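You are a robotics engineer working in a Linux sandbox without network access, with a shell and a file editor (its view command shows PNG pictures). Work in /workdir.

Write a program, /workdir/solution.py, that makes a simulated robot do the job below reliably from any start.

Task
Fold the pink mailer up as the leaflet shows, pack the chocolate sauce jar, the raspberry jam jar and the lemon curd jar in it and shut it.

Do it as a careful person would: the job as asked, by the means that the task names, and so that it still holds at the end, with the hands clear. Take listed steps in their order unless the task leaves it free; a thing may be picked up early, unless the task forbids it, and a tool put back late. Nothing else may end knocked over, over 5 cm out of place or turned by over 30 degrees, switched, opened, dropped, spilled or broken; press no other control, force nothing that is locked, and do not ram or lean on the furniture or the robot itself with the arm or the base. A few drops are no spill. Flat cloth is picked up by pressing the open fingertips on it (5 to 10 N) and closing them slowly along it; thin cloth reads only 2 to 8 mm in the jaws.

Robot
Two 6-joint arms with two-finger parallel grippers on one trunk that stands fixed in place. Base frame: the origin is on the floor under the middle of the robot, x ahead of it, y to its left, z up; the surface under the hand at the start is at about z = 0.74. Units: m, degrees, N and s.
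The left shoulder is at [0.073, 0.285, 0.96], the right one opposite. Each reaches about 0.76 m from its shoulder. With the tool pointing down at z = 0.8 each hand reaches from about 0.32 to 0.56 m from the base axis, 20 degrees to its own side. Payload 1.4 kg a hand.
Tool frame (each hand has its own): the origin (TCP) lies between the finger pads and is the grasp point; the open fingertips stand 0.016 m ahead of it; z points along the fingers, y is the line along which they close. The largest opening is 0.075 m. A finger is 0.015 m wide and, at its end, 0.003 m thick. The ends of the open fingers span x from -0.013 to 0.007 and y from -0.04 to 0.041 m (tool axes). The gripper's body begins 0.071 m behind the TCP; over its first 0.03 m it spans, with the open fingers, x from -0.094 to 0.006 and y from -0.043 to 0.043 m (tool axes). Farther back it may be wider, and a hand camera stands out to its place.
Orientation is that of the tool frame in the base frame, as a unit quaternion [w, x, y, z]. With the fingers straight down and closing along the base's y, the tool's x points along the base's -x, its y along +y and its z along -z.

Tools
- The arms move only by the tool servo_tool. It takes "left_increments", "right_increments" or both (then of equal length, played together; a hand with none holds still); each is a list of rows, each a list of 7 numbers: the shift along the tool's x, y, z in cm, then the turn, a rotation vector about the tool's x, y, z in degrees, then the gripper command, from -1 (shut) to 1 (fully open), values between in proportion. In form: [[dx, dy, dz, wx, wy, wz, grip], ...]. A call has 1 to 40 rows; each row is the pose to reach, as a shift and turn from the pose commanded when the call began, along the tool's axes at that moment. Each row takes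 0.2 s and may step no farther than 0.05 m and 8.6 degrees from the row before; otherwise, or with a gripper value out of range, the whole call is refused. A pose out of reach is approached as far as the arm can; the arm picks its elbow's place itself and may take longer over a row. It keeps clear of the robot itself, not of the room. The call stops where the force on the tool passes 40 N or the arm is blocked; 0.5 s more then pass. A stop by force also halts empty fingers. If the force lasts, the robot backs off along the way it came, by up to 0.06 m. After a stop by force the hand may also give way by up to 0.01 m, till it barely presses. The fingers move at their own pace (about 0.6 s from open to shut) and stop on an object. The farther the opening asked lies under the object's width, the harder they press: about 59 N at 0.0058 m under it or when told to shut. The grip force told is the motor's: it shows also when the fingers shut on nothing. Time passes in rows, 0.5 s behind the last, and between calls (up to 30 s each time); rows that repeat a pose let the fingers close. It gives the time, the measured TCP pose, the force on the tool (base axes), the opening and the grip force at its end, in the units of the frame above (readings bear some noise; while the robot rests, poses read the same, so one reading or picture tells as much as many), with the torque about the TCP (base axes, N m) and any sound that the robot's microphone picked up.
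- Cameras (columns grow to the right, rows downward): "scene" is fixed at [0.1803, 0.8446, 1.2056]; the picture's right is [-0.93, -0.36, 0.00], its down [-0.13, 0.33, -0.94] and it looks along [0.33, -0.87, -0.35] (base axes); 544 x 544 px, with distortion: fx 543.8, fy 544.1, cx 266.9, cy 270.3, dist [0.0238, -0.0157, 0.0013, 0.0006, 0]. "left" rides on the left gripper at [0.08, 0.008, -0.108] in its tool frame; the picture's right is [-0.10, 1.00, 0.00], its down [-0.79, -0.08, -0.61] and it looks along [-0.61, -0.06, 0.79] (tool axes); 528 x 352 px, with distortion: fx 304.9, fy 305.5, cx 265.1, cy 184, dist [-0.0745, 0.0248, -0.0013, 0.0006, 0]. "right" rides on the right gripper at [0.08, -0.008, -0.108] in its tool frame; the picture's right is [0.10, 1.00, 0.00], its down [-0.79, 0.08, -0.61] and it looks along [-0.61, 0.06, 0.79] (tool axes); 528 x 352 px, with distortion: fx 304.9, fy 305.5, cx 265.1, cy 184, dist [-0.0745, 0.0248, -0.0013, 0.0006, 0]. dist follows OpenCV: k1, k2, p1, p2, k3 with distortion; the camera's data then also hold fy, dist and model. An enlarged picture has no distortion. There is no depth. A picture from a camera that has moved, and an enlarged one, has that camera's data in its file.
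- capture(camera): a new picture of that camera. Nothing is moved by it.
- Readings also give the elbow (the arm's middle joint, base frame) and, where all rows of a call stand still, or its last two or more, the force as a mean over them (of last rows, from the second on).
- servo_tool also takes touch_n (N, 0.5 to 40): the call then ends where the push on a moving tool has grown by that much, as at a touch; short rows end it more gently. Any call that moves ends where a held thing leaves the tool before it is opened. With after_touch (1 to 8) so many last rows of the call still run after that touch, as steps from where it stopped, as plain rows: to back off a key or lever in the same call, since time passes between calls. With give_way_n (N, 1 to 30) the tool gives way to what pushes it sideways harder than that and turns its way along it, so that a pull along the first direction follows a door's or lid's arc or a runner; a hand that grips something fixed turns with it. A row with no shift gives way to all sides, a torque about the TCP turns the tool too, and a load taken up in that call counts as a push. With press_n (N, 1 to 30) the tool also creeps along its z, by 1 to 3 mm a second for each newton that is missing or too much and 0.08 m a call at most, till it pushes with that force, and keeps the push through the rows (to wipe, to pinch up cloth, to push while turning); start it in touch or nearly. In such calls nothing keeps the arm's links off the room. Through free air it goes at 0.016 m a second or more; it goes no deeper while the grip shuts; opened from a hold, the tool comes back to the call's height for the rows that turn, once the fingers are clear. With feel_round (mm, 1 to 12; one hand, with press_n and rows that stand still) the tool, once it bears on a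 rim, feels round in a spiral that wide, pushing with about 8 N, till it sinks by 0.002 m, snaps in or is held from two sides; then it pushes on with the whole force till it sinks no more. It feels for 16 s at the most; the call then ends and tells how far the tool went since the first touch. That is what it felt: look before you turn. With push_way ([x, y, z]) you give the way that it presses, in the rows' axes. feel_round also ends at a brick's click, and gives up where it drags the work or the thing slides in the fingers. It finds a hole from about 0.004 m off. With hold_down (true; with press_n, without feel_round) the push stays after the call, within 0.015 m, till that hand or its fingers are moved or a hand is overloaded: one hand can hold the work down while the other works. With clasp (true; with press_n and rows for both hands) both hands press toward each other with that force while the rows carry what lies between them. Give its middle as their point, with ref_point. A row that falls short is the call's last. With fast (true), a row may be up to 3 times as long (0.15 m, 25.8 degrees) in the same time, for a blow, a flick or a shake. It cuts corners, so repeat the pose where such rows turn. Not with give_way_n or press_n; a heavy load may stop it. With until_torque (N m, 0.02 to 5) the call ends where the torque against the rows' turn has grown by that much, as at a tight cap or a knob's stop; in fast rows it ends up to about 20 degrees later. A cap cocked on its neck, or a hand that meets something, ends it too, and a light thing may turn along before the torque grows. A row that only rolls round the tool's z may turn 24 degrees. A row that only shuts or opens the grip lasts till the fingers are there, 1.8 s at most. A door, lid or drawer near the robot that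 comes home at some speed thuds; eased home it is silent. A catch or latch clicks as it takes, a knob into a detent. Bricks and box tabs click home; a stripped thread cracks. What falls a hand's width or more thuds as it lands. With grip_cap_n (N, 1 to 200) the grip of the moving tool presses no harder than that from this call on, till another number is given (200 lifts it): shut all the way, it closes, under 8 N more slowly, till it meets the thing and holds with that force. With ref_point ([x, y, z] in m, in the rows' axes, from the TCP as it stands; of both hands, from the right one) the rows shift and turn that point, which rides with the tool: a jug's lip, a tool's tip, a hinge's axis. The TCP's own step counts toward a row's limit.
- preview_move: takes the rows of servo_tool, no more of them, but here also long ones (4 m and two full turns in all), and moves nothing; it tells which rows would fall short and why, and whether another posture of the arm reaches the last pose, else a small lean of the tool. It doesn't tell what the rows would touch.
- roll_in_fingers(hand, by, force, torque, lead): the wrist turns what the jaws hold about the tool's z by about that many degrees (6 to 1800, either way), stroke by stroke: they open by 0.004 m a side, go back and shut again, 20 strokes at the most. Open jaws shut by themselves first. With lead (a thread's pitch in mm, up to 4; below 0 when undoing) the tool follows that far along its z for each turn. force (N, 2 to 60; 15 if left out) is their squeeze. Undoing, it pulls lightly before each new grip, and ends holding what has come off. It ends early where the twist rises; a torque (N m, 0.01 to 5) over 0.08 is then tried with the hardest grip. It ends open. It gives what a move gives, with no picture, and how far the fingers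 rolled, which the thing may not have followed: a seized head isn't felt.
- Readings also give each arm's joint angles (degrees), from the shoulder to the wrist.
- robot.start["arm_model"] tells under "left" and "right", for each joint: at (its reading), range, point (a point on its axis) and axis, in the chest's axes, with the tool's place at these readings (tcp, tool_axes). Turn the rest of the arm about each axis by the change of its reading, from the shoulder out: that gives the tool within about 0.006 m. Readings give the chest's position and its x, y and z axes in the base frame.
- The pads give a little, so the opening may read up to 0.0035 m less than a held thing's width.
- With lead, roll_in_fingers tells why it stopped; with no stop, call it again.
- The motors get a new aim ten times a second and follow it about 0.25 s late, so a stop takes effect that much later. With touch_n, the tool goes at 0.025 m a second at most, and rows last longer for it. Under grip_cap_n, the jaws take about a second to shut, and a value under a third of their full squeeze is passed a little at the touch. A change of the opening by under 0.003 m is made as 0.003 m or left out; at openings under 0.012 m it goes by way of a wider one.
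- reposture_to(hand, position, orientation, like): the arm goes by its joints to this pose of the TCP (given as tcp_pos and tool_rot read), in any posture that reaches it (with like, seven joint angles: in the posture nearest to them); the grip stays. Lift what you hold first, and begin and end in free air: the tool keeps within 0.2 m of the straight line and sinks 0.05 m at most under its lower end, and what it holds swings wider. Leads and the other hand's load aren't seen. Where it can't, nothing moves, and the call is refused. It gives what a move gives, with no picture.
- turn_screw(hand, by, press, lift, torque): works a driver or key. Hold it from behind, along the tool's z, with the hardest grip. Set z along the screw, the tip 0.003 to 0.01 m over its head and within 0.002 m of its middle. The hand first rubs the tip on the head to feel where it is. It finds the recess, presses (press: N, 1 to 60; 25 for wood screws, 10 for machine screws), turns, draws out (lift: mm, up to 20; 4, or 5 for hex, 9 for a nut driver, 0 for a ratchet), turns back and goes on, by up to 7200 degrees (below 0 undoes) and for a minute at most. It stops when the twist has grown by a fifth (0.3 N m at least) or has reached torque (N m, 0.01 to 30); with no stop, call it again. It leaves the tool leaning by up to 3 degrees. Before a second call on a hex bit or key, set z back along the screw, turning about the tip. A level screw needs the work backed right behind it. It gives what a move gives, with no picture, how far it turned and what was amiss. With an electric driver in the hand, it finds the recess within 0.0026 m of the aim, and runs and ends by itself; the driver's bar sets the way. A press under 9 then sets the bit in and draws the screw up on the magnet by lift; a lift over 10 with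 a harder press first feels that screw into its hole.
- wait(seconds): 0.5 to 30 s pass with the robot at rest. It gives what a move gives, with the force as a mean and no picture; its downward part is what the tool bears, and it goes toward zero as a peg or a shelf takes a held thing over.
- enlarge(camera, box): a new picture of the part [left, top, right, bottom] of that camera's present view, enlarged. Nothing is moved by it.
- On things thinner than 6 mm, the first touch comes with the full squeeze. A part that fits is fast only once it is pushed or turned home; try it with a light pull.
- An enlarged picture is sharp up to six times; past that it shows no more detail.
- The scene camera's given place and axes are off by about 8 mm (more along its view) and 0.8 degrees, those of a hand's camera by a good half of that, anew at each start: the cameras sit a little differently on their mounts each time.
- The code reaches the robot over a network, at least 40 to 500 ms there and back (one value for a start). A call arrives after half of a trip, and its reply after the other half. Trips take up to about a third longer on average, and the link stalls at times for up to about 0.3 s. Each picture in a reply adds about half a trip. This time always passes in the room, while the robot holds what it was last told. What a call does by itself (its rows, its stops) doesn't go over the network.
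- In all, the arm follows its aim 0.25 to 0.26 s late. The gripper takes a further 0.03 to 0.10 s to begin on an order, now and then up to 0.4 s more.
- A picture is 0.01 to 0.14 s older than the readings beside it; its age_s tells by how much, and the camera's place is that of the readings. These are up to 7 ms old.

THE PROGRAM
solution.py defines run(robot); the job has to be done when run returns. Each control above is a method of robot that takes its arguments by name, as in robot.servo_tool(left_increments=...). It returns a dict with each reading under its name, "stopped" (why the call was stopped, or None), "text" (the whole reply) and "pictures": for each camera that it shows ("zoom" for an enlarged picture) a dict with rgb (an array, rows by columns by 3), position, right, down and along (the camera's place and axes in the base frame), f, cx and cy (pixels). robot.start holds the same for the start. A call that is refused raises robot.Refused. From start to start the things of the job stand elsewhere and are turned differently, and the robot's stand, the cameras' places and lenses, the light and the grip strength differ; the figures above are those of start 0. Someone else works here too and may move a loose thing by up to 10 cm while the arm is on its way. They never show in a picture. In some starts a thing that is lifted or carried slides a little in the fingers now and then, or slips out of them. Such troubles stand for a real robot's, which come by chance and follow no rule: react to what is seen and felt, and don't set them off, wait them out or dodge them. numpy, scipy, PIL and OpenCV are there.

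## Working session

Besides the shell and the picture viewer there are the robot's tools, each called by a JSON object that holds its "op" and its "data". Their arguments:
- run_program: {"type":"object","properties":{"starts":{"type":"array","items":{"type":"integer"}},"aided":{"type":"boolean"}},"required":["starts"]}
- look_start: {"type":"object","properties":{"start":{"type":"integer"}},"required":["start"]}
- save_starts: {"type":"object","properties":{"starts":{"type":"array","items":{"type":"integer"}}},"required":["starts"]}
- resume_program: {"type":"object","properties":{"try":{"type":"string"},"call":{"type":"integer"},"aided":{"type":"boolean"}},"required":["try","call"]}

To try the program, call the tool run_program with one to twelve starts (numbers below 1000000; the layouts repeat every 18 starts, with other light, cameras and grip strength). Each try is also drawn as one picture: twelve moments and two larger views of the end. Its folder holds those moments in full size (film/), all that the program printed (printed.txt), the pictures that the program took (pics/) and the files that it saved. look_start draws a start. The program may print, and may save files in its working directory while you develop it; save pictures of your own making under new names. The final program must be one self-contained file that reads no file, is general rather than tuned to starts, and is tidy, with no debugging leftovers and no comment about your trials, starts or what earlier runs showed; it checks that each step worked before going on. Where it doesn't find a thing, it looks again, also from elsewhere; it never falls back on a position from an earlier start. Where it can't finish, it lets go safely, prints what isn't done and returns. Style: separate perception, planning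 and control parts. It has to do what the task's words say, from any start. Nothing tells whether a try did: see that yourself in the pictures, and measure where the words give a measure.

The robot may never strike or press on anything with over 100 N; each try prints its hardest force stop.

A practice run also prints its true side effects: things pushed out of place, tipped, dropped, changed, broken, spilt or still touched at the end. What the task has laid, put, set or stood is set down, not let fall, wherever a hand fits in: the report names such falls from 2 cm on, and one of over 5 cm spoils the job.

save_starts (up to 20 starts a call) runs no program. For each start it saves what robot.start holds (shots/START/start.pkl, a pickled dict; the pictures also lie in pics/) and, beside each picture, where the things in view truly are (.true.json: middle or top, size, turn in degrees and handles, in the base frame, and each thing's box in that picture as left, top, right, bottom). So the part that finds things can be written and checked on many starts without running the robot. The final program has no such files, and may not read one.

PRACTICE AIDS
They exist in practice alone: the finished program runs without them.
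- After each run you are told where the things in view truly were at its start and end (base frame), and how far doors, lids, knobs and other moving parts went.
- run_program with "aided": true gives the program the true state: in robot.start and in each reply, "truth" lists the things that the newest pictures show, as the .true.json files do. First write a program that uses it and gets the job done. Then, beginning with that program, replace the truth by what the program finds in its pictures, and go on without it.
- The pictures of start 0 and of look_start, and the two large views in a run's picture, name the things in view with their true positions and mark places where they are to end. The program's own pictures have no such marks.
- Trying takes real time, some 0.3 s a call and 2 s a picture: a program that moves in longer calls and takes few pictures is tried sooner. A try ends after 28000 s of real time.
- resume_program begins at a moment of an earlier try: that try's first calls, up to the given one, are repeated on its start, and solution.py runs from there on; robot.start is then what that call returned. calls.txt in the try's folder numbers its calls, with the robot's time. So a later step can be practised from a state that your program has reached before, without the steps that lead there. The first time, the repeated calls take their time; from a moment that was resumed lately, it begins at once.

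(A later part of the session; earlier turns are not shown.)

```bash
cd /workdir; cat dev/s2_see.py; cat dev/s3_plan.py
```

```text
from s1_geom import *

# ----------------------------------------------------------------------------------------------
# Perception
# ----------------------------------------------------------------------------------------------


def sample(image, pixels):
    grid = np.atleast_3d(pixels.astype(np.float32)) if pixels.ndim == 3 else pixels.astype(np.float32)[None]
    values = cv2.remap(image, grid[..., 0], grid[..., 1], cv2.INTER_LINEAR, borderValue=0)
    return values if pixels.ndim == 3 else values[0]


def camera_pose(picture):
    axes = Rotation.from_matrix(np.c_[picture['right'], picture['down'], picture['along']]).as_matrix()
    return frame(axes, np.array(picture['position']) * 1000)


class View:
    """A hand camera's picture, prepared for finding things in it."""

    def __init__(self, picture, camera, mount, opening):
        self.rgb, self.camera = picture['rgb'], camera
        self.focal = np.array([picture['f'], picture.get('fy', picture['f'])])
        self.centre = np.array([picture['cx'], picture['cy']])
        self.distortion = np.array(picture.get('dist', np.zeros(5)), float)
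        self.smooth = image = cv2.GaussianBlur(self.rgb.astype(np.float32), (0, 0), .8) + 4
        self.red, self.blue = np.log(image[..., 0] / image[..., 1]), np.log(image[..., 2] / image[..., 1])
        self.pink = (ramp(np.minimum(self.red + 1.5 * self.blue, 2 * self.red), .02, .14) * ramp(self.red, 1.15, .95)
                     * ramp(image[..., 0], 45, 70))
        self.slope = cv2.Sobel(image, cv2.CV_32F, 1, 0) / 8, cv2.Sobel(image, cv2.CV_32F, 0, 1) / 8
        self.light = image.mean(2)
        self.clear = np.ones(self.pink.shape, np.float32)
        bar = [(x, y, z) for x in (6, -94) for y in (-62, 62) for z in (-62, -75)]
        for solid in [(FINGER + (0, opening / 2, 0)) * (1, which, 1) for which in (1, -1)] + [bar]:
            self.hide(apply(inverse(mount), solid))

    def hide(self, corners):
        """Leave out what a convex solid, given in the camera's frame, covers."""
        hull = cv2.convexHull(self.project(corners).astype(np.int32))
        cv2.fillConvexPoly(self.clear, hull, 0)
        cv2.polylines(self.clear, [hull], True, 0, 13)

    def project(self, points):
        x, y = np.moveaxis(points[..., :2] / np.maximum(points[..., 2:], 5), -1, 0)
        k1, k2, p1, p2, k3 = self.distortion
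        r = np.minimum(x * x + y * y, 2)
        return np.stack([x * k + 2 * p1 * x * y + p2 * (r + 2 * x * x),
                         y * k + p1 * (r + 2 * y * y) + 2 * p2 * x * y], -1) * self.focal + self.centre

    def pixels(self, points):
        return self.project(apply(inverse(self.camera), points))

    def card_edges(self, pixels, normals, reach):
        """Along each normal: offsets, and how much each looks like an edge with pink card behind it."""
        steps = np.arange(-reach - 3., reach + 4)
        at = pixels[:, None] + steps[None, :, None] * normals[:, None]
        gx, gy = (sample(slope, at) for slope in self.slope)
        nx, ny = normals[:, None, None, 0], normals[:, None, None, 1]
        across, along, pink = norm(gx * nx + gy * ny), norm(gx * ny - gy * nx), sample(self.pink, at)
        before, here, after = across[:, 2:-4], across[:, 3:-3], across[:, 4:-2]
        contrast = np.maximum(here - 1.5 * along[:, 3:-3], 0) / (sample(self.light, at)[:, 3:-3] + 25)
        weight = ((here >= before) * (here > after) * pink[:, :-6] * (1 - .4 * pink[:, 5:-1])
                  * contrast ** 2 / (contrast ** 2 + .04 ** 2) * sample(self.clear, at)[:, 3:-3])
        return steps[3:-3] + np.clip((after - before) / (4 * here - 2 * before - 2 * after + 1e-6), -.5, .5), weight


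class Rim:
    """The part of the card's cut edges that a camera (posed in the mailer's frame) should see."""

    def __init__(self, view, camera, angles):
        frames, eye, to_camera = panel_frames(angles), camera[:3, 3], inverse(camera)
        facing = np.sign(((eye - frames[:, :3, 3]) * frames[:, :3, 2]).sum(1))
        flat = RIM_POINT + np.outer(facing[RIM_PANEL], UP * CARD / 2)
        points = placed(frames, RIM_PANEL, flat)
        pixels = view.project(apply(to_camera, points))
        along, out = (view.project(apply(to_camera, placed(frames, RIM_PANEL, flat + d))) - pixels for d in (RIM_ALONG, RIM_OUT))
        length = norm(along) + 1e-9
        normals = along[:, ::-1] * (1, -1) / length[:, None]
        outward = (normals * out).sum(1)
        keep = (apply(to_camera, points)[:, 2] > 40) & (np.abs(outward) > .12) & (sample(view.clear, pixels) > .99)
        keep[keep] = in_sight(frames, eye, points[keep], RIM_PANEL[keep])
        self.view, self.panel, self.flat, self.pixels = view, RIM_PANEL[keep], flat[keep], pixels[keep]
        self.normals, self.length = (normals * np.sign(outward)[:, None])[keep], np.minimum(length, 1.5)[keep]

    def matches(self, sigma):
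        """Offsets of nearby picture edges from each rim point, and their weights."""
        if not len(self.panel):
            return np.zeros((0, 1)), np.zeros((0, 1))
        offsets, weights = self.view.card_edges(self.pixels, self.normals, int(2.5 * sigma + 1))
        return offsets, weights * np.exp(-.5 * (offsets / sigma) ** 2)

    def support(self, sigma=1.5):
        return self.matches(sigma)[1].max(1)

    def agreement(self, names=NAMES):
        """Share of the named panels' visible rim that lies on a picture edge."""
        weight = self.length * np.isin(self.panel, [NAMES.index(name) for name in names])
        return (weight * ramp(self.support(), .1, .3)).sum() / (weight.sum() + 5)

    def motion(self, camera, frames):
        moved = self.view.project(apply(inverse(camera), placed(frames, self.panel, self.flat)))
        return ((moved - self.pixels) * self.normals).sum(1)


def align(views, model, spread, sigmas=(7, 5, 3.5, 2.5, 1.7, 1.2, 1, 1)):
    """Fit x, of prior 0 +- spread, so that model(x) = (cameras, angles) lays the rim on the pictures' edges."""
    x, prior = np.zeros(len(spread)), np.diag(1 / np.square(spread, dtype=float))
    for sigma in sigmas:
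        information, pull = prior.copy(), -prior @ x
        cameras, angles = model(x)
        varied = [(c, panel_frames(a)) for c, a in map(model, x + .05 * np.eye(len(x)))]
        for k, view in enumerate(views):
            rim = Rim(view, cameras[k], angles)
            offsets, weights = rim.matches(sigma)
            total = weights.sum(1)
            weight = rim.length * total / (total + .25) / (2 * sigma) ** 2
            slope = np.array([rim.motion(c[k], frames) / .05 for c, frames in varied])
            information += (slope * weight) @ slope.T
            pull += slope @ (weight * (weights * offsets).sum(1) / (total + 1e-9))
        x += np.linalg.solve(information, pull)
    return x, information


def locate_camera(view, mailer):
    """Pose of a camera in the mailer's frame from one picture of it, when its reading is degrees off."""
    camera = inverse(mailer.pose) @ view.camera
    rim = Rim(view, camera, mailer.angles)
    if len(rim.panel) < 60:
        return None
    weights = view.card_edges(rim.pixels, rim.normals, 70)[1].astype(np.float32)
    weights = cv2.blur(cv2.dilate(weights, np.ones((1, 5))), (5, 1)) * rim.length[:, None]
    slope = np.array([rim.motion(nudge(camera, np.r_[0, 0, 0, e * .1]), panel_frames(mailer.angles)) / .1 for e in np.eye(3)])
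    wide = np.arange(-9, 9.1, .5)
    turns = np.stack(np.meshgrid(wide, wide, np.arange(-7.5, 7.6, 1.5)), -1).reshape(-1, 3)
    columns = np.clip(np.round(turns @ slope).astype(int) + 70, 0, 140)
    camera = nudge(camera, np.r_[0, 0, 0, turns[weights[np.arange(len(weights)), columns].sum(1).argmax()]])
    x, information = align([view], lambda x: ([nudge(camera, x)], mailer.angles), [20, 20, 20, 5, 5, 5], (7, 7, 5, 5, 3.5, 2.5, 1.7, 1.2, 1, 1))
    camera = nudge(camera, x)
    return (camera, information) if Rim(view, camera, mailer.angles).agreement() > .7 else None


def search_mailer(views, angles, centre, span):
    """Coarse search for the place (x, y, yaw) at which the card's shape covers the pink in the pictures."""
    frames = panel_frames(angles)
    inside = placed(frames, FACE_PANEL[::3], FACE_POINT[::3])
    halo = RIM_POINT[::6] + 14 * RIM_OUT[::6]
    free = panel_at(halo[:, :2]) < 0
    halo = placed(frames, RIM_PANEL[::6][free], halo[free])
    halo = halo[halo[:, 2] < 8]
    points, signs = np.r_[inside, halo], np.r_[np.ones(len(inside)), -np.ones(len(halo))]
    evidence = [cv2.blur(view.clear * (2 * view.pink - 1), (5, 5)) for view in views]
    best, span = np.array(centre, float), np.array(span, float)
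    for step in (np.array([16, 16, 7.]), np.array([5, 5, 2.])):
        xs, ys, yaws = (c + np.arange(-(s // d), s // d + 1) * d for c, s, d in zip(best, span, step))
        shifts = np.stack(np.meshgrid(xs, ys, [0.]), -1).reshape(-1, 1, 3)
        found = []
        for yaw in yaws:
            world = apply(on_table(0, 0, yaw), points) + shifts
            score = sum(sample(e, view.pixels(world)) for e, view in zip(evidence, views)) @ signs
            found.append((score.max(), *shifts[score.argmax(), 0, :2], yaw))
        best, span = np.array(max(found)[1:]), step * 1.3
    return best


def fit_mailer(views, mailer, loose=(), spread=(12, 12, 5)):
    """The mailer with its place, and the creases in `loose` (name -> degrees of doubt), fitted to the views."""
    loose = dict(loose)
    n = 3 + len(loose)

    def believed(x):
        return Mailer(mailer.place + x[:3], {**mailer.angles, **{name: mailer.angles[name] + d for name, d in zip(loose, x[3:n])}})

    def model(x):
        m = believed(x)
        return [inverse(m.pose) @ nudge(view.camera, x[n + 6 * k:]) for k, view in enumerate(views)], m.angles
    x, _ = align(views, model, [*spread, *loose.values(), *[1, 1, 1, .25, .25, .25] * len(views)])
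    return believed(x), [Rim(view, camera, believed(x).angles) for view, camera in zip(views, model(x)[0])]


def scan_crease(views, mailer, names, candidates):
    """The angle, of the candidates, at which the named creases best explain the pictures."""
    def score(angle):
        angles = mailer.but(dict.fromkeys(names, angle)).angles
        rims = [Rim(view, inverse(mailer.pose) @ view.camera, angles) for view in views]
        return sum(((rim.support(2.5) - .2) * rim.length).sum() for rim in rims)
    return max(candidates, key=score)


def fit_mount(views, mount):
    """How a camera sits off its nominal mount, from the silhouette of the open fingers; with its information."""
    image = cv2.GaussianBlur(np.mean([view.rgb[..., 0] for view in views], 0).astype(np.float32), (0, 0), .7)
    points, ways, hands = [], [], []
    for which in (1, -1):
        for line in FINGER_SILHOUETTE:
            for a, b in zip(np.array(line[:-1]) * (1, which, 1), np.array(line[1:]) * (1, which, 1)):
                for share in np.linspace(.2, .85, int(np.clip(norm(b - a) / 3, 3, 10))):
                    points.append(a + (b - a) * share), ways.append((b - a) / norm(b - a)), hands.append(which)
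    points, ways = np.array(points), np.array(ways)

    def pixels(x, points=points):
        return views[0].project(apply(inverse(nudge(mount, x)), points))
    x, prior = np.zeros(6), np.diag(1 / np.square([3, 3, 5.5, .45, .45, .45]))
    along = pixels(x, points + ways) - pixels(x)
    normals = along[:, ::-1] * (-1, 1) * (np.array(hands) / norm(along))[:, None]

    def contrast(x):
        return np.clip(sample(image, pixels(x) + 3 * normals) - sample(image, pixels(x) - 3 * normals), -60, 60).sum()
    x = max((np.array([a, b, c, 0, 0, 0.]) for a in range(-11, 12) for b in range(-11, 12) for c in (-10, 0, 10)), key=contrast)
    for reach in (7, 6, 5, 4, 3, 3, 2, 2):
        steps = np.arange(-reach, reach + .01, .25)
        at = pixels(x)[:, None] + steps[None, :, None] * normals[:, None]
        rise = np.maximum(sample(image, at + .5 * normals[:, None]) - sample(image, at - .5 * normals[:, None]), 0)
        offset = (rise ** 2 * steps).sum(1) / ((rise ** 2).sum(1) + 1e-6)
        weight = 2 * (rise.max(1) > 6) / (1 + (3 * offset / reach) ** 2)
        slope = np.array([((pixels(x + .01 * e) - pixels(x)) * normals).sum(1) / .01 for e in np.eye(6)])
        information = prior + (slope * weight) @ slope.T
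        x = x + np.linalg.solve(information, slope @ (weight * offset) - prior @ x)
    return x, information


def whitener(information, floor):
    return np.linalg.cholesky(np.linalg.inv(np.linalg.inv(information) + np.diag(np.square(floor)))).T


def solve_calibration(sightings, mounts, mount_fits, mailer):
    """Joint offsets and camera mounts of both arms, and the place of the blank that they looked at.

    A sighting is (side, joint angles, camera pose in the mailer's frame, its information).
    """
    weights = [whitener(s[3], [.7, .7, .7, .15, .15, .15]) for s in sightings]
    mount_weights = {side: whitener(fit[1], [.5, .5, .5, .05, .05, .05]) for side, fit in mount_fits.items()}

    def unpack(x):
        return x[:3], {LEFT: x[3:9], RIGHT: x[9:15]}, {LEFT: x[15:21], RIGHT: x[21:27]}

    def errors(x):
        shift, offsets, tilts = unpack(x)
        to_mailer = inverse(on_table(*(mailer.place + shift)))
        return [weight @ difference(camera, to_mailer @ nudge(arm_chain(side, angles + offsets[side])[0] @ mounts[side], tilts[side]))
                for (side, angles, camera, _), weight in zip(sightings, weights)]

    def residuals(x):
        tilts = unpack(x)[2]
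        return np.concatenate([*errors(x), x[3:15] / 1.6, *(mount_weights[s] @ (tilts[s] - mount_fits[s][0]) for s in tilts)])
    x = least_squares(residuals, np.r_[np.zeros(15), mount_fits[LEFT][0], mount_fits[RIGHT][0]], max_nfev=6).x
    shift, offsets, tilts = unpack(x)
    return offsets, {side: nudge(mounts[side], tilts[side]) for side in tilts}, Mailer(mailer.place + shift), norm(np.array(errors(x)))
from s2_see import *

# ----------------------------------------------------------------------------------------------
# Planning: where the work is done, and ways through free air
# ----------------------------------------------------------------------------------------------
SLANTED = Mailer((355, -30, -120))      # the right hand gets at the flat front wall here,
CREASING = Mailer((320, -20, -110))     # under the far end of the lid here,
HOME = Mailer((350, 45, -90))           # and both hands at everything else here
MIDDLE = Mailer((345, 0, -90))
REST = ((-250, -20, 200), 60, 15)
OVERVIEWS = [((-130, 60, 250), 80, 0, -5), ((-130, -20, 260), 90, -10, -10)]
CALIBRATION_VIEWS = [((-100, 50, 110), 110, -20, -30), ((10, -30, 170), 120, 20, -15), ((-60, -40, 180), 90, 15, 10),
                     ((-220, 30, 240), 0, 25, 5), ((-100, 50, 150), -10, 20, -10), ((-90, 20, 110), -20, 0, 15)]
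LOOKOUTS = [((-125, -65, 150), 85, 22, -33), ((-175, 15, 170), 15, 42, 10)]
JAR_LOOKOUTS = [((-290, -30, 215), 90, 2, 0), ((-290, -20, 250), 90, 24, 0)]


class Skyline:
    """Height map of what stands on the table, grown by a margin."""
    CELL, ORIGIN, SHAPE, MARGIN = 5., np.array([0, -700]), (180, 280), 20

    def __init__(self, points, floor=0):
        heights = np.full(self.SHAPE, TABLE + floor, np.float32)
        np.maximum.at(heights, self.cells(points), points[:, 2] + self.MARGIN)
        self.heights = cv2.dilate(heights, cv2.getStructuringElement(cv2.MORPH_ELLIPSE, (9, 9)))

    def cells(self, points):
        return tuple(np.clip(np.round((points[:, :2] - self.ORIGIN) / self.CELL).astype(int), 0, np.array(self.SHAPE) - 1).T)

    def lack(self, side, pose, opening, laden=False):
        """How far the hand has to rise from the pose to be above everything."""
        points = hand_points(side, pose, opening)
        if laden:
            points = np.r_[points, pose[:3, 3] + block((-16, 0, 16), (-16, 0, 16), [-GRIP_HEIGHT])]
        return (self.heights[self.cells(points)] - points[:, 2]).max()

    def route(self, side, angles, pose, opening, laden=False):
        """Poses from the joint angles to above the pose, in one arc over what lies between."""
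        way = [arm_chain(side, q)[0] for q in np.linspace(angles, joints_for(side, pose)[0], 9)]
        heights = np.array([p[2, 3] for p in way])
        needed = np.pad(heights + [self.lack(side, p, opening, laden) for p in way], 1, 'edge')
        needed = np.maximum(heights, np.max([needed[:-2], needed[1:-1], needed[2:]], axis=0))
        arc = np.minimum(np.maximum.accumulate(needed), np.maximum.accumulate(needed[::-1])[::-1])
        return [shifted(p, UP * rise) for p, rise in zip(way, arc - heights)]


def ease(side, pose, opening=0):
    """Like comfort, but also counting how far the hand keeps from the robot's stand and from the table's right end."""
    points = hand_points(side, pose, opening)
    stand = np.maximum(points[:, 0] - 155, points[:, 2] - 855).min()
    end = points[:, 1].min() - min(-400, pose[1, 3] - 50)
    return min(comfort(side, pose), stand / 2, end / 2)


def stations(begin, end, step):
    return np.linspace(begin, end, int(np.ceil(np.max(np.abs(np.subtract(end, begin)) / step))) + 1)


def lookup(table, key):
    return [np.interp(key, list(table), column) for column in zip(*table.values())]


def backed(pose, by):
    return nudge(pose, (0, 0, -by, 0, 0, 0))


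# ----------------------------------------------------------------------------------------------
# Planning: strokes on the card
# ----------------------------------------------------------------------------------------------
HEEL = np.array([4, 0, 16.])            # the corner of the fingertips that touches first when the hand is pitched

# Ways to hold the card down: (point, head, pitch, roll), opening, force.
ON_BACK_WALL = ((-65, 100, CARD), 45, 35, -20), 0, 14
ON_BASE = ((-70, -16, CARD), 5, 35, 0), 50, 18
ON_FLAP = ((-219, 0, CARD), 0, 28, 0), 70, 18
ON_WALL_TOP = ((-96, 0, 67), 0, 3, 15), 0, 16
DRAG_SPOTS = [(-200, 0), (-200, 35), (-145, 35), (-130, 90)]

# Pushes that fold one crease: force (below 0 on the inner face), and angle -> (x, y on the panel, head, pitch, roll).
PUSHES = {
    'front': (3.5, {55: (-35, -101, 10, 15, 12), 95: (-35, -101, 10, 15, 5), 125: (-35, -106, 10, 15, 0),
                    165: (-35, -106, 10, 15, 10)}),
    'front ear': (1.3, {-22: (-141, -73, 0, 25, 15), 10: (-141, -72, 0, 32, 20), 45: (-141, -75, 0, 42, 8),
                        90: (-141, -78, 0, 42, 0), 135: (-141, -75, 0, 28, -8), 170: (-141, -71, 0, 15, -16)}),
    'back ear': (1.3, {-22: (-141, 73, 125, -27, -28), 10: (-141, 72, 125, -22, -36), 45: (-141, 75, 130, -16, -40),
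                       90: (-141, 78, 145, -9, -38), 135: (-141, 76, 152, -8, -42), 170: (-141, 72, 155, -8, -43)}),
    'lid': (-2.3, {-60: (-70, 205, 60, 25, 5), -40: (-70, 205, 60, 30, 10), -20: (-70, 205, 60, 38, 15),
                   0: (-70, 205, 60, 45, 20)}),
    'wing': (2.8, {-22: (-131, 172, 90, 0, -40), 10: (-131, 172, 90, 10, -40), 45: (-131, 172, 90, 20, -35),
                   90: (-131, 172, 90, 30, -30), 135: (-131, 172, 90, 40, -20), 170: (-131, 172, 90, 45, -10)})}

# The back wall's angle -> (flex of the lid, x, y on the card, head, pitch, roll).
BACK_STROKE = {10: (7, -70, 246, 90, 10, -42), 40: (7, -64, 246, 90, 15, -42), 70: (7, -62, 246, 90, 15, -42),
               100: (7, -62, 246, 85, 3, -42), 108: (7, -62, 238, 45, 18, -32), 111: (5, -62, 190, 15, 15, -20), 113: (3, -62, 140, 10, 15, -18),
               115: (0, -62, 104, 10, 15, -16), 150: (0, -62, 106, 10, 15, -5), 165: (-22, -62, 106, 10, 15, -5)}

# The sum of a side flap's three angles -> (these angles, x on the card, opening, pitch, roll).
SIDE_CREASES = ('outer wall', 'wall top', 'inner wall')
SIDE_STROKE = {14: (12, 1, 1, 216, 0, 15, -45), 54: (45, 5, 4, 216, 0, 20, -45), 84: (75, 5, 4, 216, 0, 25, -40),
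               117: (91, 16, 12, 216, 20, 30, -25), 152: (91, 50, 12, 216, 55, 32, -12), 187: (91, 84, 13, 216, 72, 32, 0),
               202: (90, 85, 27, 216, 66, 32, 0), 215: (90, 87, 38, 221, 56, 32, 0), 240: (90, 88, 62, 230, 41, 32, 0),
               250: (90, 88, 72, 229, 30, 32, 0)}


def sprung(angle):
    """Where a crease comes to rest after it has been folded that far."""
    return .63 * (angle - 18 * np.sign(angle))


def drag_poses(side, mailer, place):
    """Poses, from here to the place, of a hand that presses on the card where it best can all the way."""
    stops = [mailer.at(p) for p in np.linspace(mailer.place, place, 6)]
    spots = DRAG_SPOTS if mailer.angles['back'] < 8 else DRAG_SPOTS[:2]
    ways = [[m.hand(side, (*spot, CARD), head, 25, 0, HEEL) for m in stops] for spot in spots for head in (20, 50)]
    return max(ways, key=lambda way: min(12, *(min(ease(side, pose), (pose[0, 3] - 210) / 2) for pose in way)))


def flip_goal(side, mailer, roll, opening, jaw, down=0, push=0, share=1., rise=0):
    """One fingertip stands by the front wall's crease; the other, rolled up about it, is at the wall's edge."""
    at = finger_tip(1, opening) + (4, 0, 0)
    pose = mailer.hand(side, (25, -50.5, CARD + rise), 0, 18, -roll, at)
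    return Goal(pose, jaw, mailer.vector(side, (0, push, -down)), at * (1, -side * share, 1))


def front_pinch(side, mailer, x, angle, radius=32, pitch=18, down=0, jaw=0):
    """A pinch on the front wall, `radius` from its crease, when the wall stands at the angle."""
    point = mailer.but({'front': angle}).point('front', (x, -56.5 - radius, 0))
    pose = mailer.hand(side, point, 0, pitch, 90 - angle - mailer.angles['base'], HEEL)
    return Goal(pose, jaw, -down * UP, HEEL + (0, 0, radius))


def push_goal(side, mailer, name, angle, load=0):
    force, stroke = PUSHES[name]
    x, y, *bearing = lookup(stroke, angle)
    return mailer.but({named(side, name): angle}).against(side, name, (x, y), *bearing, abs(force) * load, face=np.sign(force))


def back_goal(side, mailer, angle, load=0):
    flex, x, y, *bearing = lookup(BACK_STROKE, angle)
    name = 'tuck' if y > 229 else 'lid' if y > 120 else 'back'
    folded = mailer.but({'base': 0, 'back': angle, 'lid': min(flex, flex * load), 'tuck': 0})
    return folded.against(side, name, (x, y), *bearing, load * 180 / (y - 56.5))


def side_goal(side, mailer, fold, load=0):
    """The inner finger on the side flap, whose three creases together are folded that far."""
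    *angles, x, jaw, pitch, roll = lookup(SIDE_STROKE, fold)
    folded = mailer.but({part(side, name): angle for name, angle in zip(SIDE_CREASES, angles)})
    return folded.against(side, 'inner wall', (-x, 0), 90, pitch, roll, load, jaw, finger_tip(-1, jaw) + (3, 0, 0))


def hook_path(side, mailer, pose, height):
    """From beside the card to a pose under one of its panels, with the fingertips no lower than the height."""
    pose = shifted(pose, UP * max(0, TABLE + height - apply(pose, TIP)[2]))
    return [Goal(shifted(pose, mailer.vector(side, shift)), 0) for shift in ((-35, 10, 55), (-38, 0, 4), (0, 0, 0))]


def wall_clamp(side, mailer, jaw, height):
    """The fingers astride the doubled side wall."""
    return Goal(mailer.hand(side, (-100 + max(0, jaw - 10) / 2, 0, height), 90, 32, 0, (3, 0, 16)), jaw)


def tuck_pinch(side, mailer, lid, tuck, jaw=0, down=0):
    folded = mailer.but({'lid': lid, 'tuck': tuck})
    pose = folded.hand(side, folded.point('tuck', (-50, 246, 0)), 0, 35, lid + tuck, HEEL)
    return Goal(pose, jaw, mailer.vector(side, (0, *(-down * polar(90 + lid)))), (4, 0, 32))


def straddle(side, mailer, lid, tuck, push=0, down=0, wide=0):
    """One fingertip on the tuck and the other on the lid or, `wide` open, above it."""
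    folded = mailer.but({'lid': lid, 'tuck': tuck})
    front, rear = folded.point('tuck', (-15, 271, -CARD / 2)), folded.point('lid', (-15, 196, -CARD / 2))
    roll = np.degrees(np.arctan2(*(rear - front)[:0:-1]))
    jaw = wide or min(norm(rear - front), OPENING)
    at = finger_tip(-1, jaw) + (3, 0, 0)
    pose = mailer.hand(side, front, 0, 25, max(roll, np.interp(lid, (-25, 45), (14, 4))), at)
    return Goal(pose, jaw, mailer.vector(side, (0, push, -down)), at * (1, -side, 1))


def lid_press(side, mailer, lid, roll, jaw, down):
    """The rear fingertip on the lid."""
    at = finger_tip(1, jaw) + (3, 0, 0)
    pose = mailer.hand(side, mailer.but({'lid': lid}).point('lid', (-15, 196, -CARD / 2)), 0, 25, roll, at)
    return Goal(pose, jaw, -down * UP, at * (1, -side, 1))


def backstop(side, mailer, y, z):
    """The open hand behind the box, its near finger at y."""
    return mailer.hand(side, (-25, y + 22 + OPENING / 2, z), 0, 22, 0, HEEL)


# ----------------------------------------------------------------------------------------------
# Planning: jars
# ----------------------------------------------------------------------------------------------
GRIP_HEIGHT = 24.
SLOTS = [(-53, 7), (0, -7), (53, 7)]
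PARKING = np.array([(x, y) for x in range(260, 501, 10) for y in (*range(-340, -200, 10), *range(200, 411, 10))], float)


def jar_cloud(place):
    return np.array(block((-16, 0, 16), (-16, 0, 16), [TABLE + JAR_HEIGHT])) + (*place, 0)


def jar_side(place):
    return LEFT if place[1] > 0 else RIGHT


def jar_grasp(side, place, others, pitches=range(25, 56, 5)):
    """The best pose in which to hold a jar that stands at the place."""
    def merit(head, pitch):
        pose = frame(hand_rotation(head, pitch), (*place, TABLE + GRIP_HEIGHT))
        fingers = apply(pose, block((-20, 0), (-44, 44), [0]))[:, :2]
        room = min([norm(fingers - other).min() - JAR_RADIUS for other in others], default=99)
        reach = min(ease(side, shifted(pose, rise * UP), OPENING) for rise in (0, 60))
        return min(reach, 8) + min(room, 15) / 2 - abs(head) / 45 - pitch / 10, pose
    return max((merit(head, pitch) for head in range(-90, 91, 15) for pitch in pitches), key=lambda m: m[0])[1]


def pitch_of(pose):
    return np.degrees(np.arccos(-pose[2, 2]))


def needed_room(mailer):
    """Points of the table that the card or a low hand passes over, from now on."""
    legs = [(mailer, SLANTED, {}), (SLANTED, CREASING, {}), (CREASING, HOME, {'back': 80})]
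    points = [Mailer(p, angles).cloud()[::2] for a, b, angles in legs for p in stations(a.place, b.place, (25, 25, 5))]
    hands = [(RIGHT, goal) for goal in hook_path(RIGHT, CREASING, back_goal(RIGHT, CREASING, 8).pose, 6)]
    for side in BOTH:
        hands += [(side, goal) for goal in hook_path(side, HOME, side_goal(side, HOME, 14).pose, 8)]
        hands += [(side, push_goal(side, HOME.but({'back': 60}), 'back ear', angle)) for angle in (-25, 10, 45)]
    points = np.concatenate(points + [hand_points(side, goal.pose, 0) for side, goal in hands])
    return cKDTree(points[points[:, 2] < TABLE + JAR_HEIGHT + 10, :2])


def parking_spot(place, others, room):
    """Where a jar that is in the way should wait; None if it can stay."""
    if room.query(place)[0] > JAR_RADIUS + 22:
        return None
    spots = PARKING[np.sign(PARKING[:, 1]) == np.sign(place[1])]
    free = np.min([room.query(spots)[0], *(norm(spots - other) - 35 for other in others)], axis=0)
    return spots[np.argmax(np.minimum(free, JAR_RADIUS + 40) - norm(spots - place) / 30)]
```

```bash
cd /workdir; cat dev/s4_ctl.py; cat dev/harness.py; cat solution.py
```

```text
from s3_plan import *

# ----------------------------------------------------------------------------------------------
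# Control
# ----------------------------------------------------------------------------------------------
TRIM_LIMIT = np.array([3, 3, 3, 8, 8, 8.])


def note(*a): pass                                                                      # DEV
def rep(*a, **k): pass                                                                  # DEV
class Trouble(Exception):
    """A step did not go as it should."""


def as_goals(path):
    return [goal if isinstance(goal, Goal) else Goal(goal) for goal in (path if isinstance(path, list) else [path])]


class Arm:
    """One soft arm: turns true poses and forces into commands, and readings into true poses."""

    def __init__(self, side, start):
        self.side, self.name = side, part(side).strip()
        self.offset, self.trim, self.laden = np.zeros(6), np.zeros(6), False
        self.read(start)
        self.command, self.jaw, self.goal = self.reading, OPENING, Goal(self.reading)
        self.mount = self.nominal_mount = inverse(self.reading) @ camera_pose(start['pictures'][self.name])

    def read(self, reply):
        w, x, y, z = reply[self.name + '_tool_rot']
        self.reading = frame(Rotation.from_quat([x, y, z, w]).as_matrix(), np.array(reply[self.name + '_tcp_pos']) * 1000)
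        self.opening = reply[self.name + '_gripper_width'] * 1000
        self.load = np.array(reply[self.name + '_contact_force'])

    @property
    def angles(self):
        read, asked = joints_for(self.side, self.reading)[0], joints_for(self.side, self.command)[0]
        return read + self.offset + FLEX * (gravity_torques(self.side, read) - STIFFNESS * (asked - read))

    @property
    def pose(self):
        return arm_chain(self.side, self.angles)[0]

    def miss(self, at=TIP):
        """From the tool's point to where the goal wants it."""
        return apply(self.goal.pose, at) - apply(self.pose, at)

    def aim(self, goal):
        angles = joints_for(self.side, goal.pose)[0]
        torque = joint_torques(*arm_chain(self.side, angles)[1:], apply(goal.pose, goal.at), goal.force)
        sag = FLEX * (gravity_torques(self.side, angles) - torque)
        return arm_chain(self.side, np.clip(angles - self.offset - sag + torque / STIFFNESS + self.trim, JOINT_LOW, JOINT_HIGH))[0]

    def learn(self, gain=1.):
        """Integral action: lean further toward the goal by what is still missing."""
        missing = joints_for(self.side, self.goal.pose)[0] - self.angles
        self.trim = np.clip(self.trim + gain * missing, -TRIM_LIMIT, TRIM_LIMIT)


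class Rig:
    """Both arms and their cameras."""

    def __init__(self, robot):
        self.robot, self.clicks = robot, 0
        self.arms = {side: Arm(side, robot.start) for side in (LEFT, RIGHT)}

    def move(self, paths, step=30, swing=7, hold=0, **options):
        """Take each hand through its goals, together, in rows of `step` mm and `swing` degrees."""
        paths = {side: as_goals(path) for side, path in paths.items()}
        aims = []
        for k in range(max(map(len, paths.values()))):
            aims.append({})
            for side, path in paths.items():
                arm = self.arms[side]
                arm.goal = path[min(k, len(path) - 1)]
                jaw = aims[k - 1][side][1] if k else arm.jaw
                aims[k][side] = (arm.aim(arm.goal), jaw if arm.goal.jaw is None else arm.goal.jaw)
        rows = aims + aims[-1:] * hold
        while rows:
            rows = self.spaced(rows, step, swing)
            rows = rows[self.play(rows[:40], options):]

    def spaced(self, aims, step, swing):
        rows = [{side: (self.arms[side].command, None) for side in aims[0]}]
        for aim in aims:
            last = rows[-1]
            spans = np.array([difference(last[side][0], aim[side][0]) for side in aim])
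            count = int(np.ceil(max(norm(spans[:, :3]).max() / step, norm(spans[:, 3:]).max() / swing, .5) - .02))
            rows += [{side: (between(last[side][0], pose, (i + 1) / count), jaw) for side, (pose, jaw) in aim.items()} for i in range(count)]
        return rows[1:]

    def play(self, rows, options):
        """Run one call; tells how many of its rows are done."""
        increments = {self.arms[side].name + '_increments':
                      [[*map(float, difference(self.arms[side].command, row[side][0]) / (10, 10, 10, 1, 1, 1)),
                        float(np.clip(2 * row[side][1] / OPENING - 1, -1, 1))] for row in rows] for side in rows[0]}
        try:
            reply = self.robot.servo_tool(**increments, **options)
        except self.robot.Refused as refusal:
            raise Trouble(f'a move was refused: {refusal}') from None
        stopped = reply['stopped'] or ''
        self.clicks += len(re.findall(r'\bclick\b', reply['text']))
        for side, arm in self.arms.items():
            arm.read(reply)
            if side in rows[0]:
                arm.command, arm.jaw = rows[-1][side]
            if stopped and (side in rows[0] or 'force' in stopped):
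                arm.command = arm.reading
        short = [side for side in rows[0] if not stopped and self.arms[side].name + ' hand out of reach' in reply['text']]
        for side in short:
            self.anchor(side)
        if 'left the tool' in stopped and not any(self.arms[side].laden for side in rows[0]):
            return min(int(re.search(r'row (\d+)', stopped)[1]), max(len(rows) - 1, 1))
        if stopped or short:
            raise Trouble(stopped or 'a pose was out of reach')
        return len(rows)

    def anchor(self, side):
        """Command an absolute pose, after the robot has cut a move short by an unknown amount."""
        arm = self.arms[side]
        for pose in (shifted(backed(arm.reading, by), UP * by) for by in (3, 12, 30)):
            x, y, z, w = map(float, Rotation.from_matrix(pose[:3, :3]).as_quat())
            try:
                arm.read(self.robot.reposture_to(hand=arm.name, position=(pose[:3, 3] / 1000).tolist(), orientation=[w, x, y, z]))
            except self.robot.Refused:
                continue
            arm.command = pose
            return
        arm.command = arm.reading

    def settle(self, sides, within=1.2, tries=3):
        """Work off what the joints' friction left of the way to the goals."""
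        for _ in range(tries):
            late = [side for side in sides if norm(self.arms[side].miss()) > within]
            if not late:
                break
            for side in late:
                self.arms[side].learn(.9)
            self.move({side: self.arms[side].goal for side in late}, hold=1)

    def reach(self, paths, within=1.2, **options):
        for side in paths:
            self.arms[side].trim = np.zeros(6)
        self.move(paths, hold=1, **options)
        self.settle(list(paths), within)

    def follow(self, side, goals, gain=.7, **options):
        """Go through goals one by one against a load, leaning into it as far as it takes."""
        for goal in as_goals(goals):
            self.arms[side].learn(gain)
            self.move({side: goal}, **options)

    def grip(self, side, jaw, squeeze=200):
        goal = self.arms[side].goal
        self.move({side: Goal(goal.pose, jaw, goal.force, goal.at)}, grip_cap_n=squeeze)

    def sweep(self, side, goals, back=(), gain=.7):
        """Push a panel through the goals, and let it come back gently."""
        for goal in goals + goals[-1:]:
            self.follow(side, goal, gain, step=12)
            rep(side, 'sweep', 2)
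        self.arms[side].trim = np.zeros(6)
        if back:
            self.move({side: back}, step=12)
            rep(side, 'sprung')

    def press(self, poses, force, jaw=0):
        """Set fingertips down at the poses and lean on them."""
        self.reach({side: Goal(shifted(pose, 8 * UP), jaw, at=HEEL) for side, pose in poses.items()}, step=20)
        self.move({side: [Goal(shifted(pose, -2 * UP), at=HEEL), Goal(pose, force=-force * UP, at=HEEL)] for side, pose in poses.items()},
                  step=5, hold=1)

    def lift_off(self, *sides, by=60):
        poses = {side: self.arms[side].pose for side in sides}
        for side in sides:
            self.arms[side].trim = np.zeros(6)
        self.move({side: [pose, shifted(pose, 8 * UP)] for side, pose in poses.items()}, step=6)
        self.move({side: shifted(pose, by * UP) for side, pose in poses.items()})

    def withdraw(self, side, by=60):
        arm = self.arms[side]
        arm.trim, pose = np.zeros(6), arm.pose
        self.move({side: [pose, backed(pose, 10)]}, step=5)
        self.move({side: backed(pose, by)}, step=20)

    def let_go(self, side, jaw=30):
        self.grip(side, jaw)
        self.withdraw(side, 70)

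    def travel(self, paths, skyline):
        """Go over the skyline to each path's first goal, and on."""
        routes = {}
        for side, path in paths.items():
            arm, goals = self.arms[side], as_goals(path)
            arm.trim = np.zeros(6)
            way = skyline.route(side, arm.angles, goals[0].pose, max(arm.opening, goals[0].jaw or 0), arm.laden)
            routes[side] = [Goal(way[0])] + [Goal(pose, goals[0].jaw) for pose in way[1:]] + goals
        self.move(routes, step=45, swing=8)

    def look(self, side):
        arm = self.arms[side]
        picture = self.robot.capture(camera=arm.name)['pictures'][arm.name]
        return View(picture, arm.pose @ arm.mount, arm.mount, arm.opening)
"""Development only: counts calls, logs the truth, saves checkpoints."""
import pickle, os, re, time, traceback, sys
from s5_job import *
import s4_ctl, s5_job
np.set_printoptions(precision=1, suppress=True, linewidth=170, legacy='1.25')
_log=None
CUR=[None]
def log(*a):
    global _log
    if _log is None: _log=open('log.txt','w',buffering=1)
    print(*a,file=_log)
def canon_name(n):
    n=n.replace('pink mailer ','').replace('lid wing','wing')
    return {'front wall':'front','back wall':'back','tuck flap':'tuck'}.get(n,n)
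def abbr(n): return ''.join(w[:1] if w!='wing' else 'W' for w in n.split()) if ' ' in n else n
def short(ang):
    tray=ang.get('left wall top',0)>70 and ang.get('right wall top',0)>70
    ears=min(ang.get('left outer wall',0),ang.get('right outer wall',0))>20
    return ' '.join('%s:%.0f'%(abbr(k),v) for k,v in ang.items() if abs(v)>1.5 and not (abs(v-90)<4.5 and (tray and k.split()[-1] in('wall','top','front','back') or ears and k.endswith('ear'))))
class Spy:
    def __init__(s,robot,n=0):
        s.r=robot; s.start=robot.start; s.Refused=robot.Refused; s.n=n; s.truth={}; s.ang={}; s.job=None; s.shots=[]; s.last=robot.start; s.see(robot.start)
        s.frame=np.eye(4); s.count=0; s.tag=''; s.scene={k:v for k,v in robot.start.get('pictures',{}).get('scene',{}).items() if k!='rgb'}
    def see(s,r):
        for t in r.get('truth',[]):
            s.truth[t['name']]=t
            if 'now' in t and t['name'].startswith('pink'): s.ang[canon_name(t['name'])]=t['now']
    def __getattr__(s,name):
        if name.startswith('__'): raise AttributeError(name)
        f=getattr(s.r,name)
        def call(**k):
            r=f(**k); s.n+=1; s.see(r)
            if 'time' in r: s.last=r
            if r.get('stopped'): log(f'#{s.n} STOP',r['stopped'][:200])
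            for l in r['text'].split('\n'):
                if not any(l.startswith(x) for x in('time','left_','right_','chest','left joints','right joints','stops so','stopped','new picture','picture')) and name!='capture' and name!='enlarge': log(f'#{s.n}  >',l.replace('out of reach, approached as far as the arm can','OOR')[:170])
            return r
        return call
    def true_mailer(s):
        m=s.truth['pink mailer']; P=s.frame@on_table(m['centre'][0]*1000,m['centre'][1]*1000,m['yaw'])
        a={k:v for k,v in s.ang.items() if k in NAMES}; t=m.get('tilt',0)
        if t>2 and a.get('back',0)<32: a['base']=t; P=P@frame(position=(0,-56.5*(1-np.cos(np.radians(t))),0))
        else: a['base']=0
        return Mailer((P[0,3],P[1,3],turn_of(P[:3,:3])[2]),a)
    def true_jars(s):
        return {n:apply(s.frame,np.array(s.truth[n]['centre'])*1000)[:2] for n in JARS if n in s.truth}
    def state(s):
        if 'pink mailer' not in s.truth: return ''
        t=s.truth['pink mailer'].get('tilt',0)
        return '(%.0f %.0f %.0f%s) '%(*s.true_mailer().place,' tilt%.0f'%t if t>1.5 else '')+short(s.ang)
def rep(side,tag='',every=1,at=TIP):
    job=CUR[0]; a=job.rig.arms[side]; s=job.rig.robot; m=job.mailer; at=np.multiply(at,(1,-side,1))
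    s.count+=1
    if s.count%every: return
    f=m.pose[:3,:3].T@a.load*(-side,1,1)
    log(f'#{s.n}',tag,a.name[0],np.round(m.local(side,apply(a.pose,at))).astype(int),'miss',np.round(m.pose[:3,:3].T@a.miss(at)*(-side,1,1)).astype(int),'w%.1f/%.0f'%(a.opening,s.last[a.name+'_grasp_force']),'F',np.round(f).astype(int),s.state())
def checkpoint(job,tag=''):
    s=job.rig.robot; job.rig.robot=None
    pickle.dump((job,s.truth,s.ang,s.frame,s.scene),open(f'ck_{s.n}.pkl','wb')); job.rig.robot=s
    for shot in s.shots: shot.setdefault('tag',tag); shot.setdefault('ck',s.n)
    if s.shots: pickle.dump(s.shots,open(f'shots_{s.n}.pkl','wb')); s.shots=[]
    m=job.mailer
    log(f'== CK {s.n} {tag} t={s.last.get("time")}',s.state())
    if m is not None and not s.cheating: log('   believed',m.place,short(m.angles))
    if any(w in tag for w in('room','calib','packing')): log('   jars',*(f'{n[:4]} {p}' for n,p in job.jars.items()),'| true',*(f'{p} t{s.truth[n].get("tilt",0)}' for n,p in s.true_jars().items()))
def cheat(job,what):
    s=job.rig.robot
    if 'pink mailer' not in s.truth: return
    if what=='frame':
        s.frame=np.eye(4); t=s.true_mailer(); s.frame=job.mailer.pose@inverse(t.pose); log('frame offset',job.mailer.place-t.place)
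    if not s.cheating: return
    if what=='mailer':
        t=s.true_mailer(); job.mailer=Mailer(t.place,{**job.mailer.angles,**t.angles})
    if what=='jars': job.jars.update(s.true_jars())
def begin(robot,run=None,call=0,cheating=False):
    spy=Spy(robot,call); spy.cheating=cheating
    if run is None: job=Job(spy)
    else:
        job,truth,ang,spy.frame,spy.scene=pickle.load(open(f'/workdir/runs/{run}/ck_{call}.pkl','rb')); job.rig.robot=spy
        spy.truth={**truth,**spy.truth}; spy.ang={**ang,**spy.ang}
    CUR[0]=job
    look=Rig.look
    def spied(rig,side):
        v=look(rig,side); a=rig.arms[side]
        spy.shots.append(dict(n=spy.n,side=side,pic={k:getattr(v,k) for k in('rgb','focal','centre','distortion')},camera=v.camera,mount=a.mount,opening=a.opening,joints=a.angles-a.offset,
            other=rig.arms[-side].pose,believed=None if job.mailer is None else (job.mailer.place,dict(job.mailer.angles)),doubts=set(job.doubts),truth=dict(spy.truth),ang=dict(spy.ang),frame=spy.frame))
        return v
    Rig.look=spied
    for mod in (s4_ctl,s5_job): mod.note=log; mod.rep=rep
    s5_job.checkpoint=checkpoint; s5_job.cheat=cheat
    return job
def zoom(job,centre=(0,0,50),half=190):
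    """enlarged scene picture around a point of the mailer"""
    s=job.rig.robot; p=s.scene; d=apply(job.mailer.pose,centre)/1000-np.array(p['position']); z=d@p['along']
    u,v,h=p['cx']+p['f']*(d@p['right'])/z,p['cy']+p['f']*(d@p['down'])/z,p['f']*half/1000/z
    s.enlarge(camera='scene',box=[int(max(0,u-h)),int(max(0,v-h)),int(min(543,u+h)),int(min(543,v+h))])
def load_view(s):
    p=s['pic']; return View(dict(rgb=p['rgb'],f=p['focal'][0],fy=p['focal'][1],cx=p['centre'][0],cy=p['centre'][1],dist=p['distortion']),s['camera'],s['mount'],s['opening'])
def guarded(f):
    def run(robot):
        try: f(robot)
        except Exception as e: log('FAILED',traceback.format_exc()[-420:])
    return run
import sys; sys.path.insert(0,'/workdir/dev')
from harness import *
@guarded
def run(robot):
    job=begin(robot,cheating=True)
    job.prepare(); job.fold_tray(); job.pack(); job.close(); job.rest(*BOTH); checkpoint(job,'end')
```

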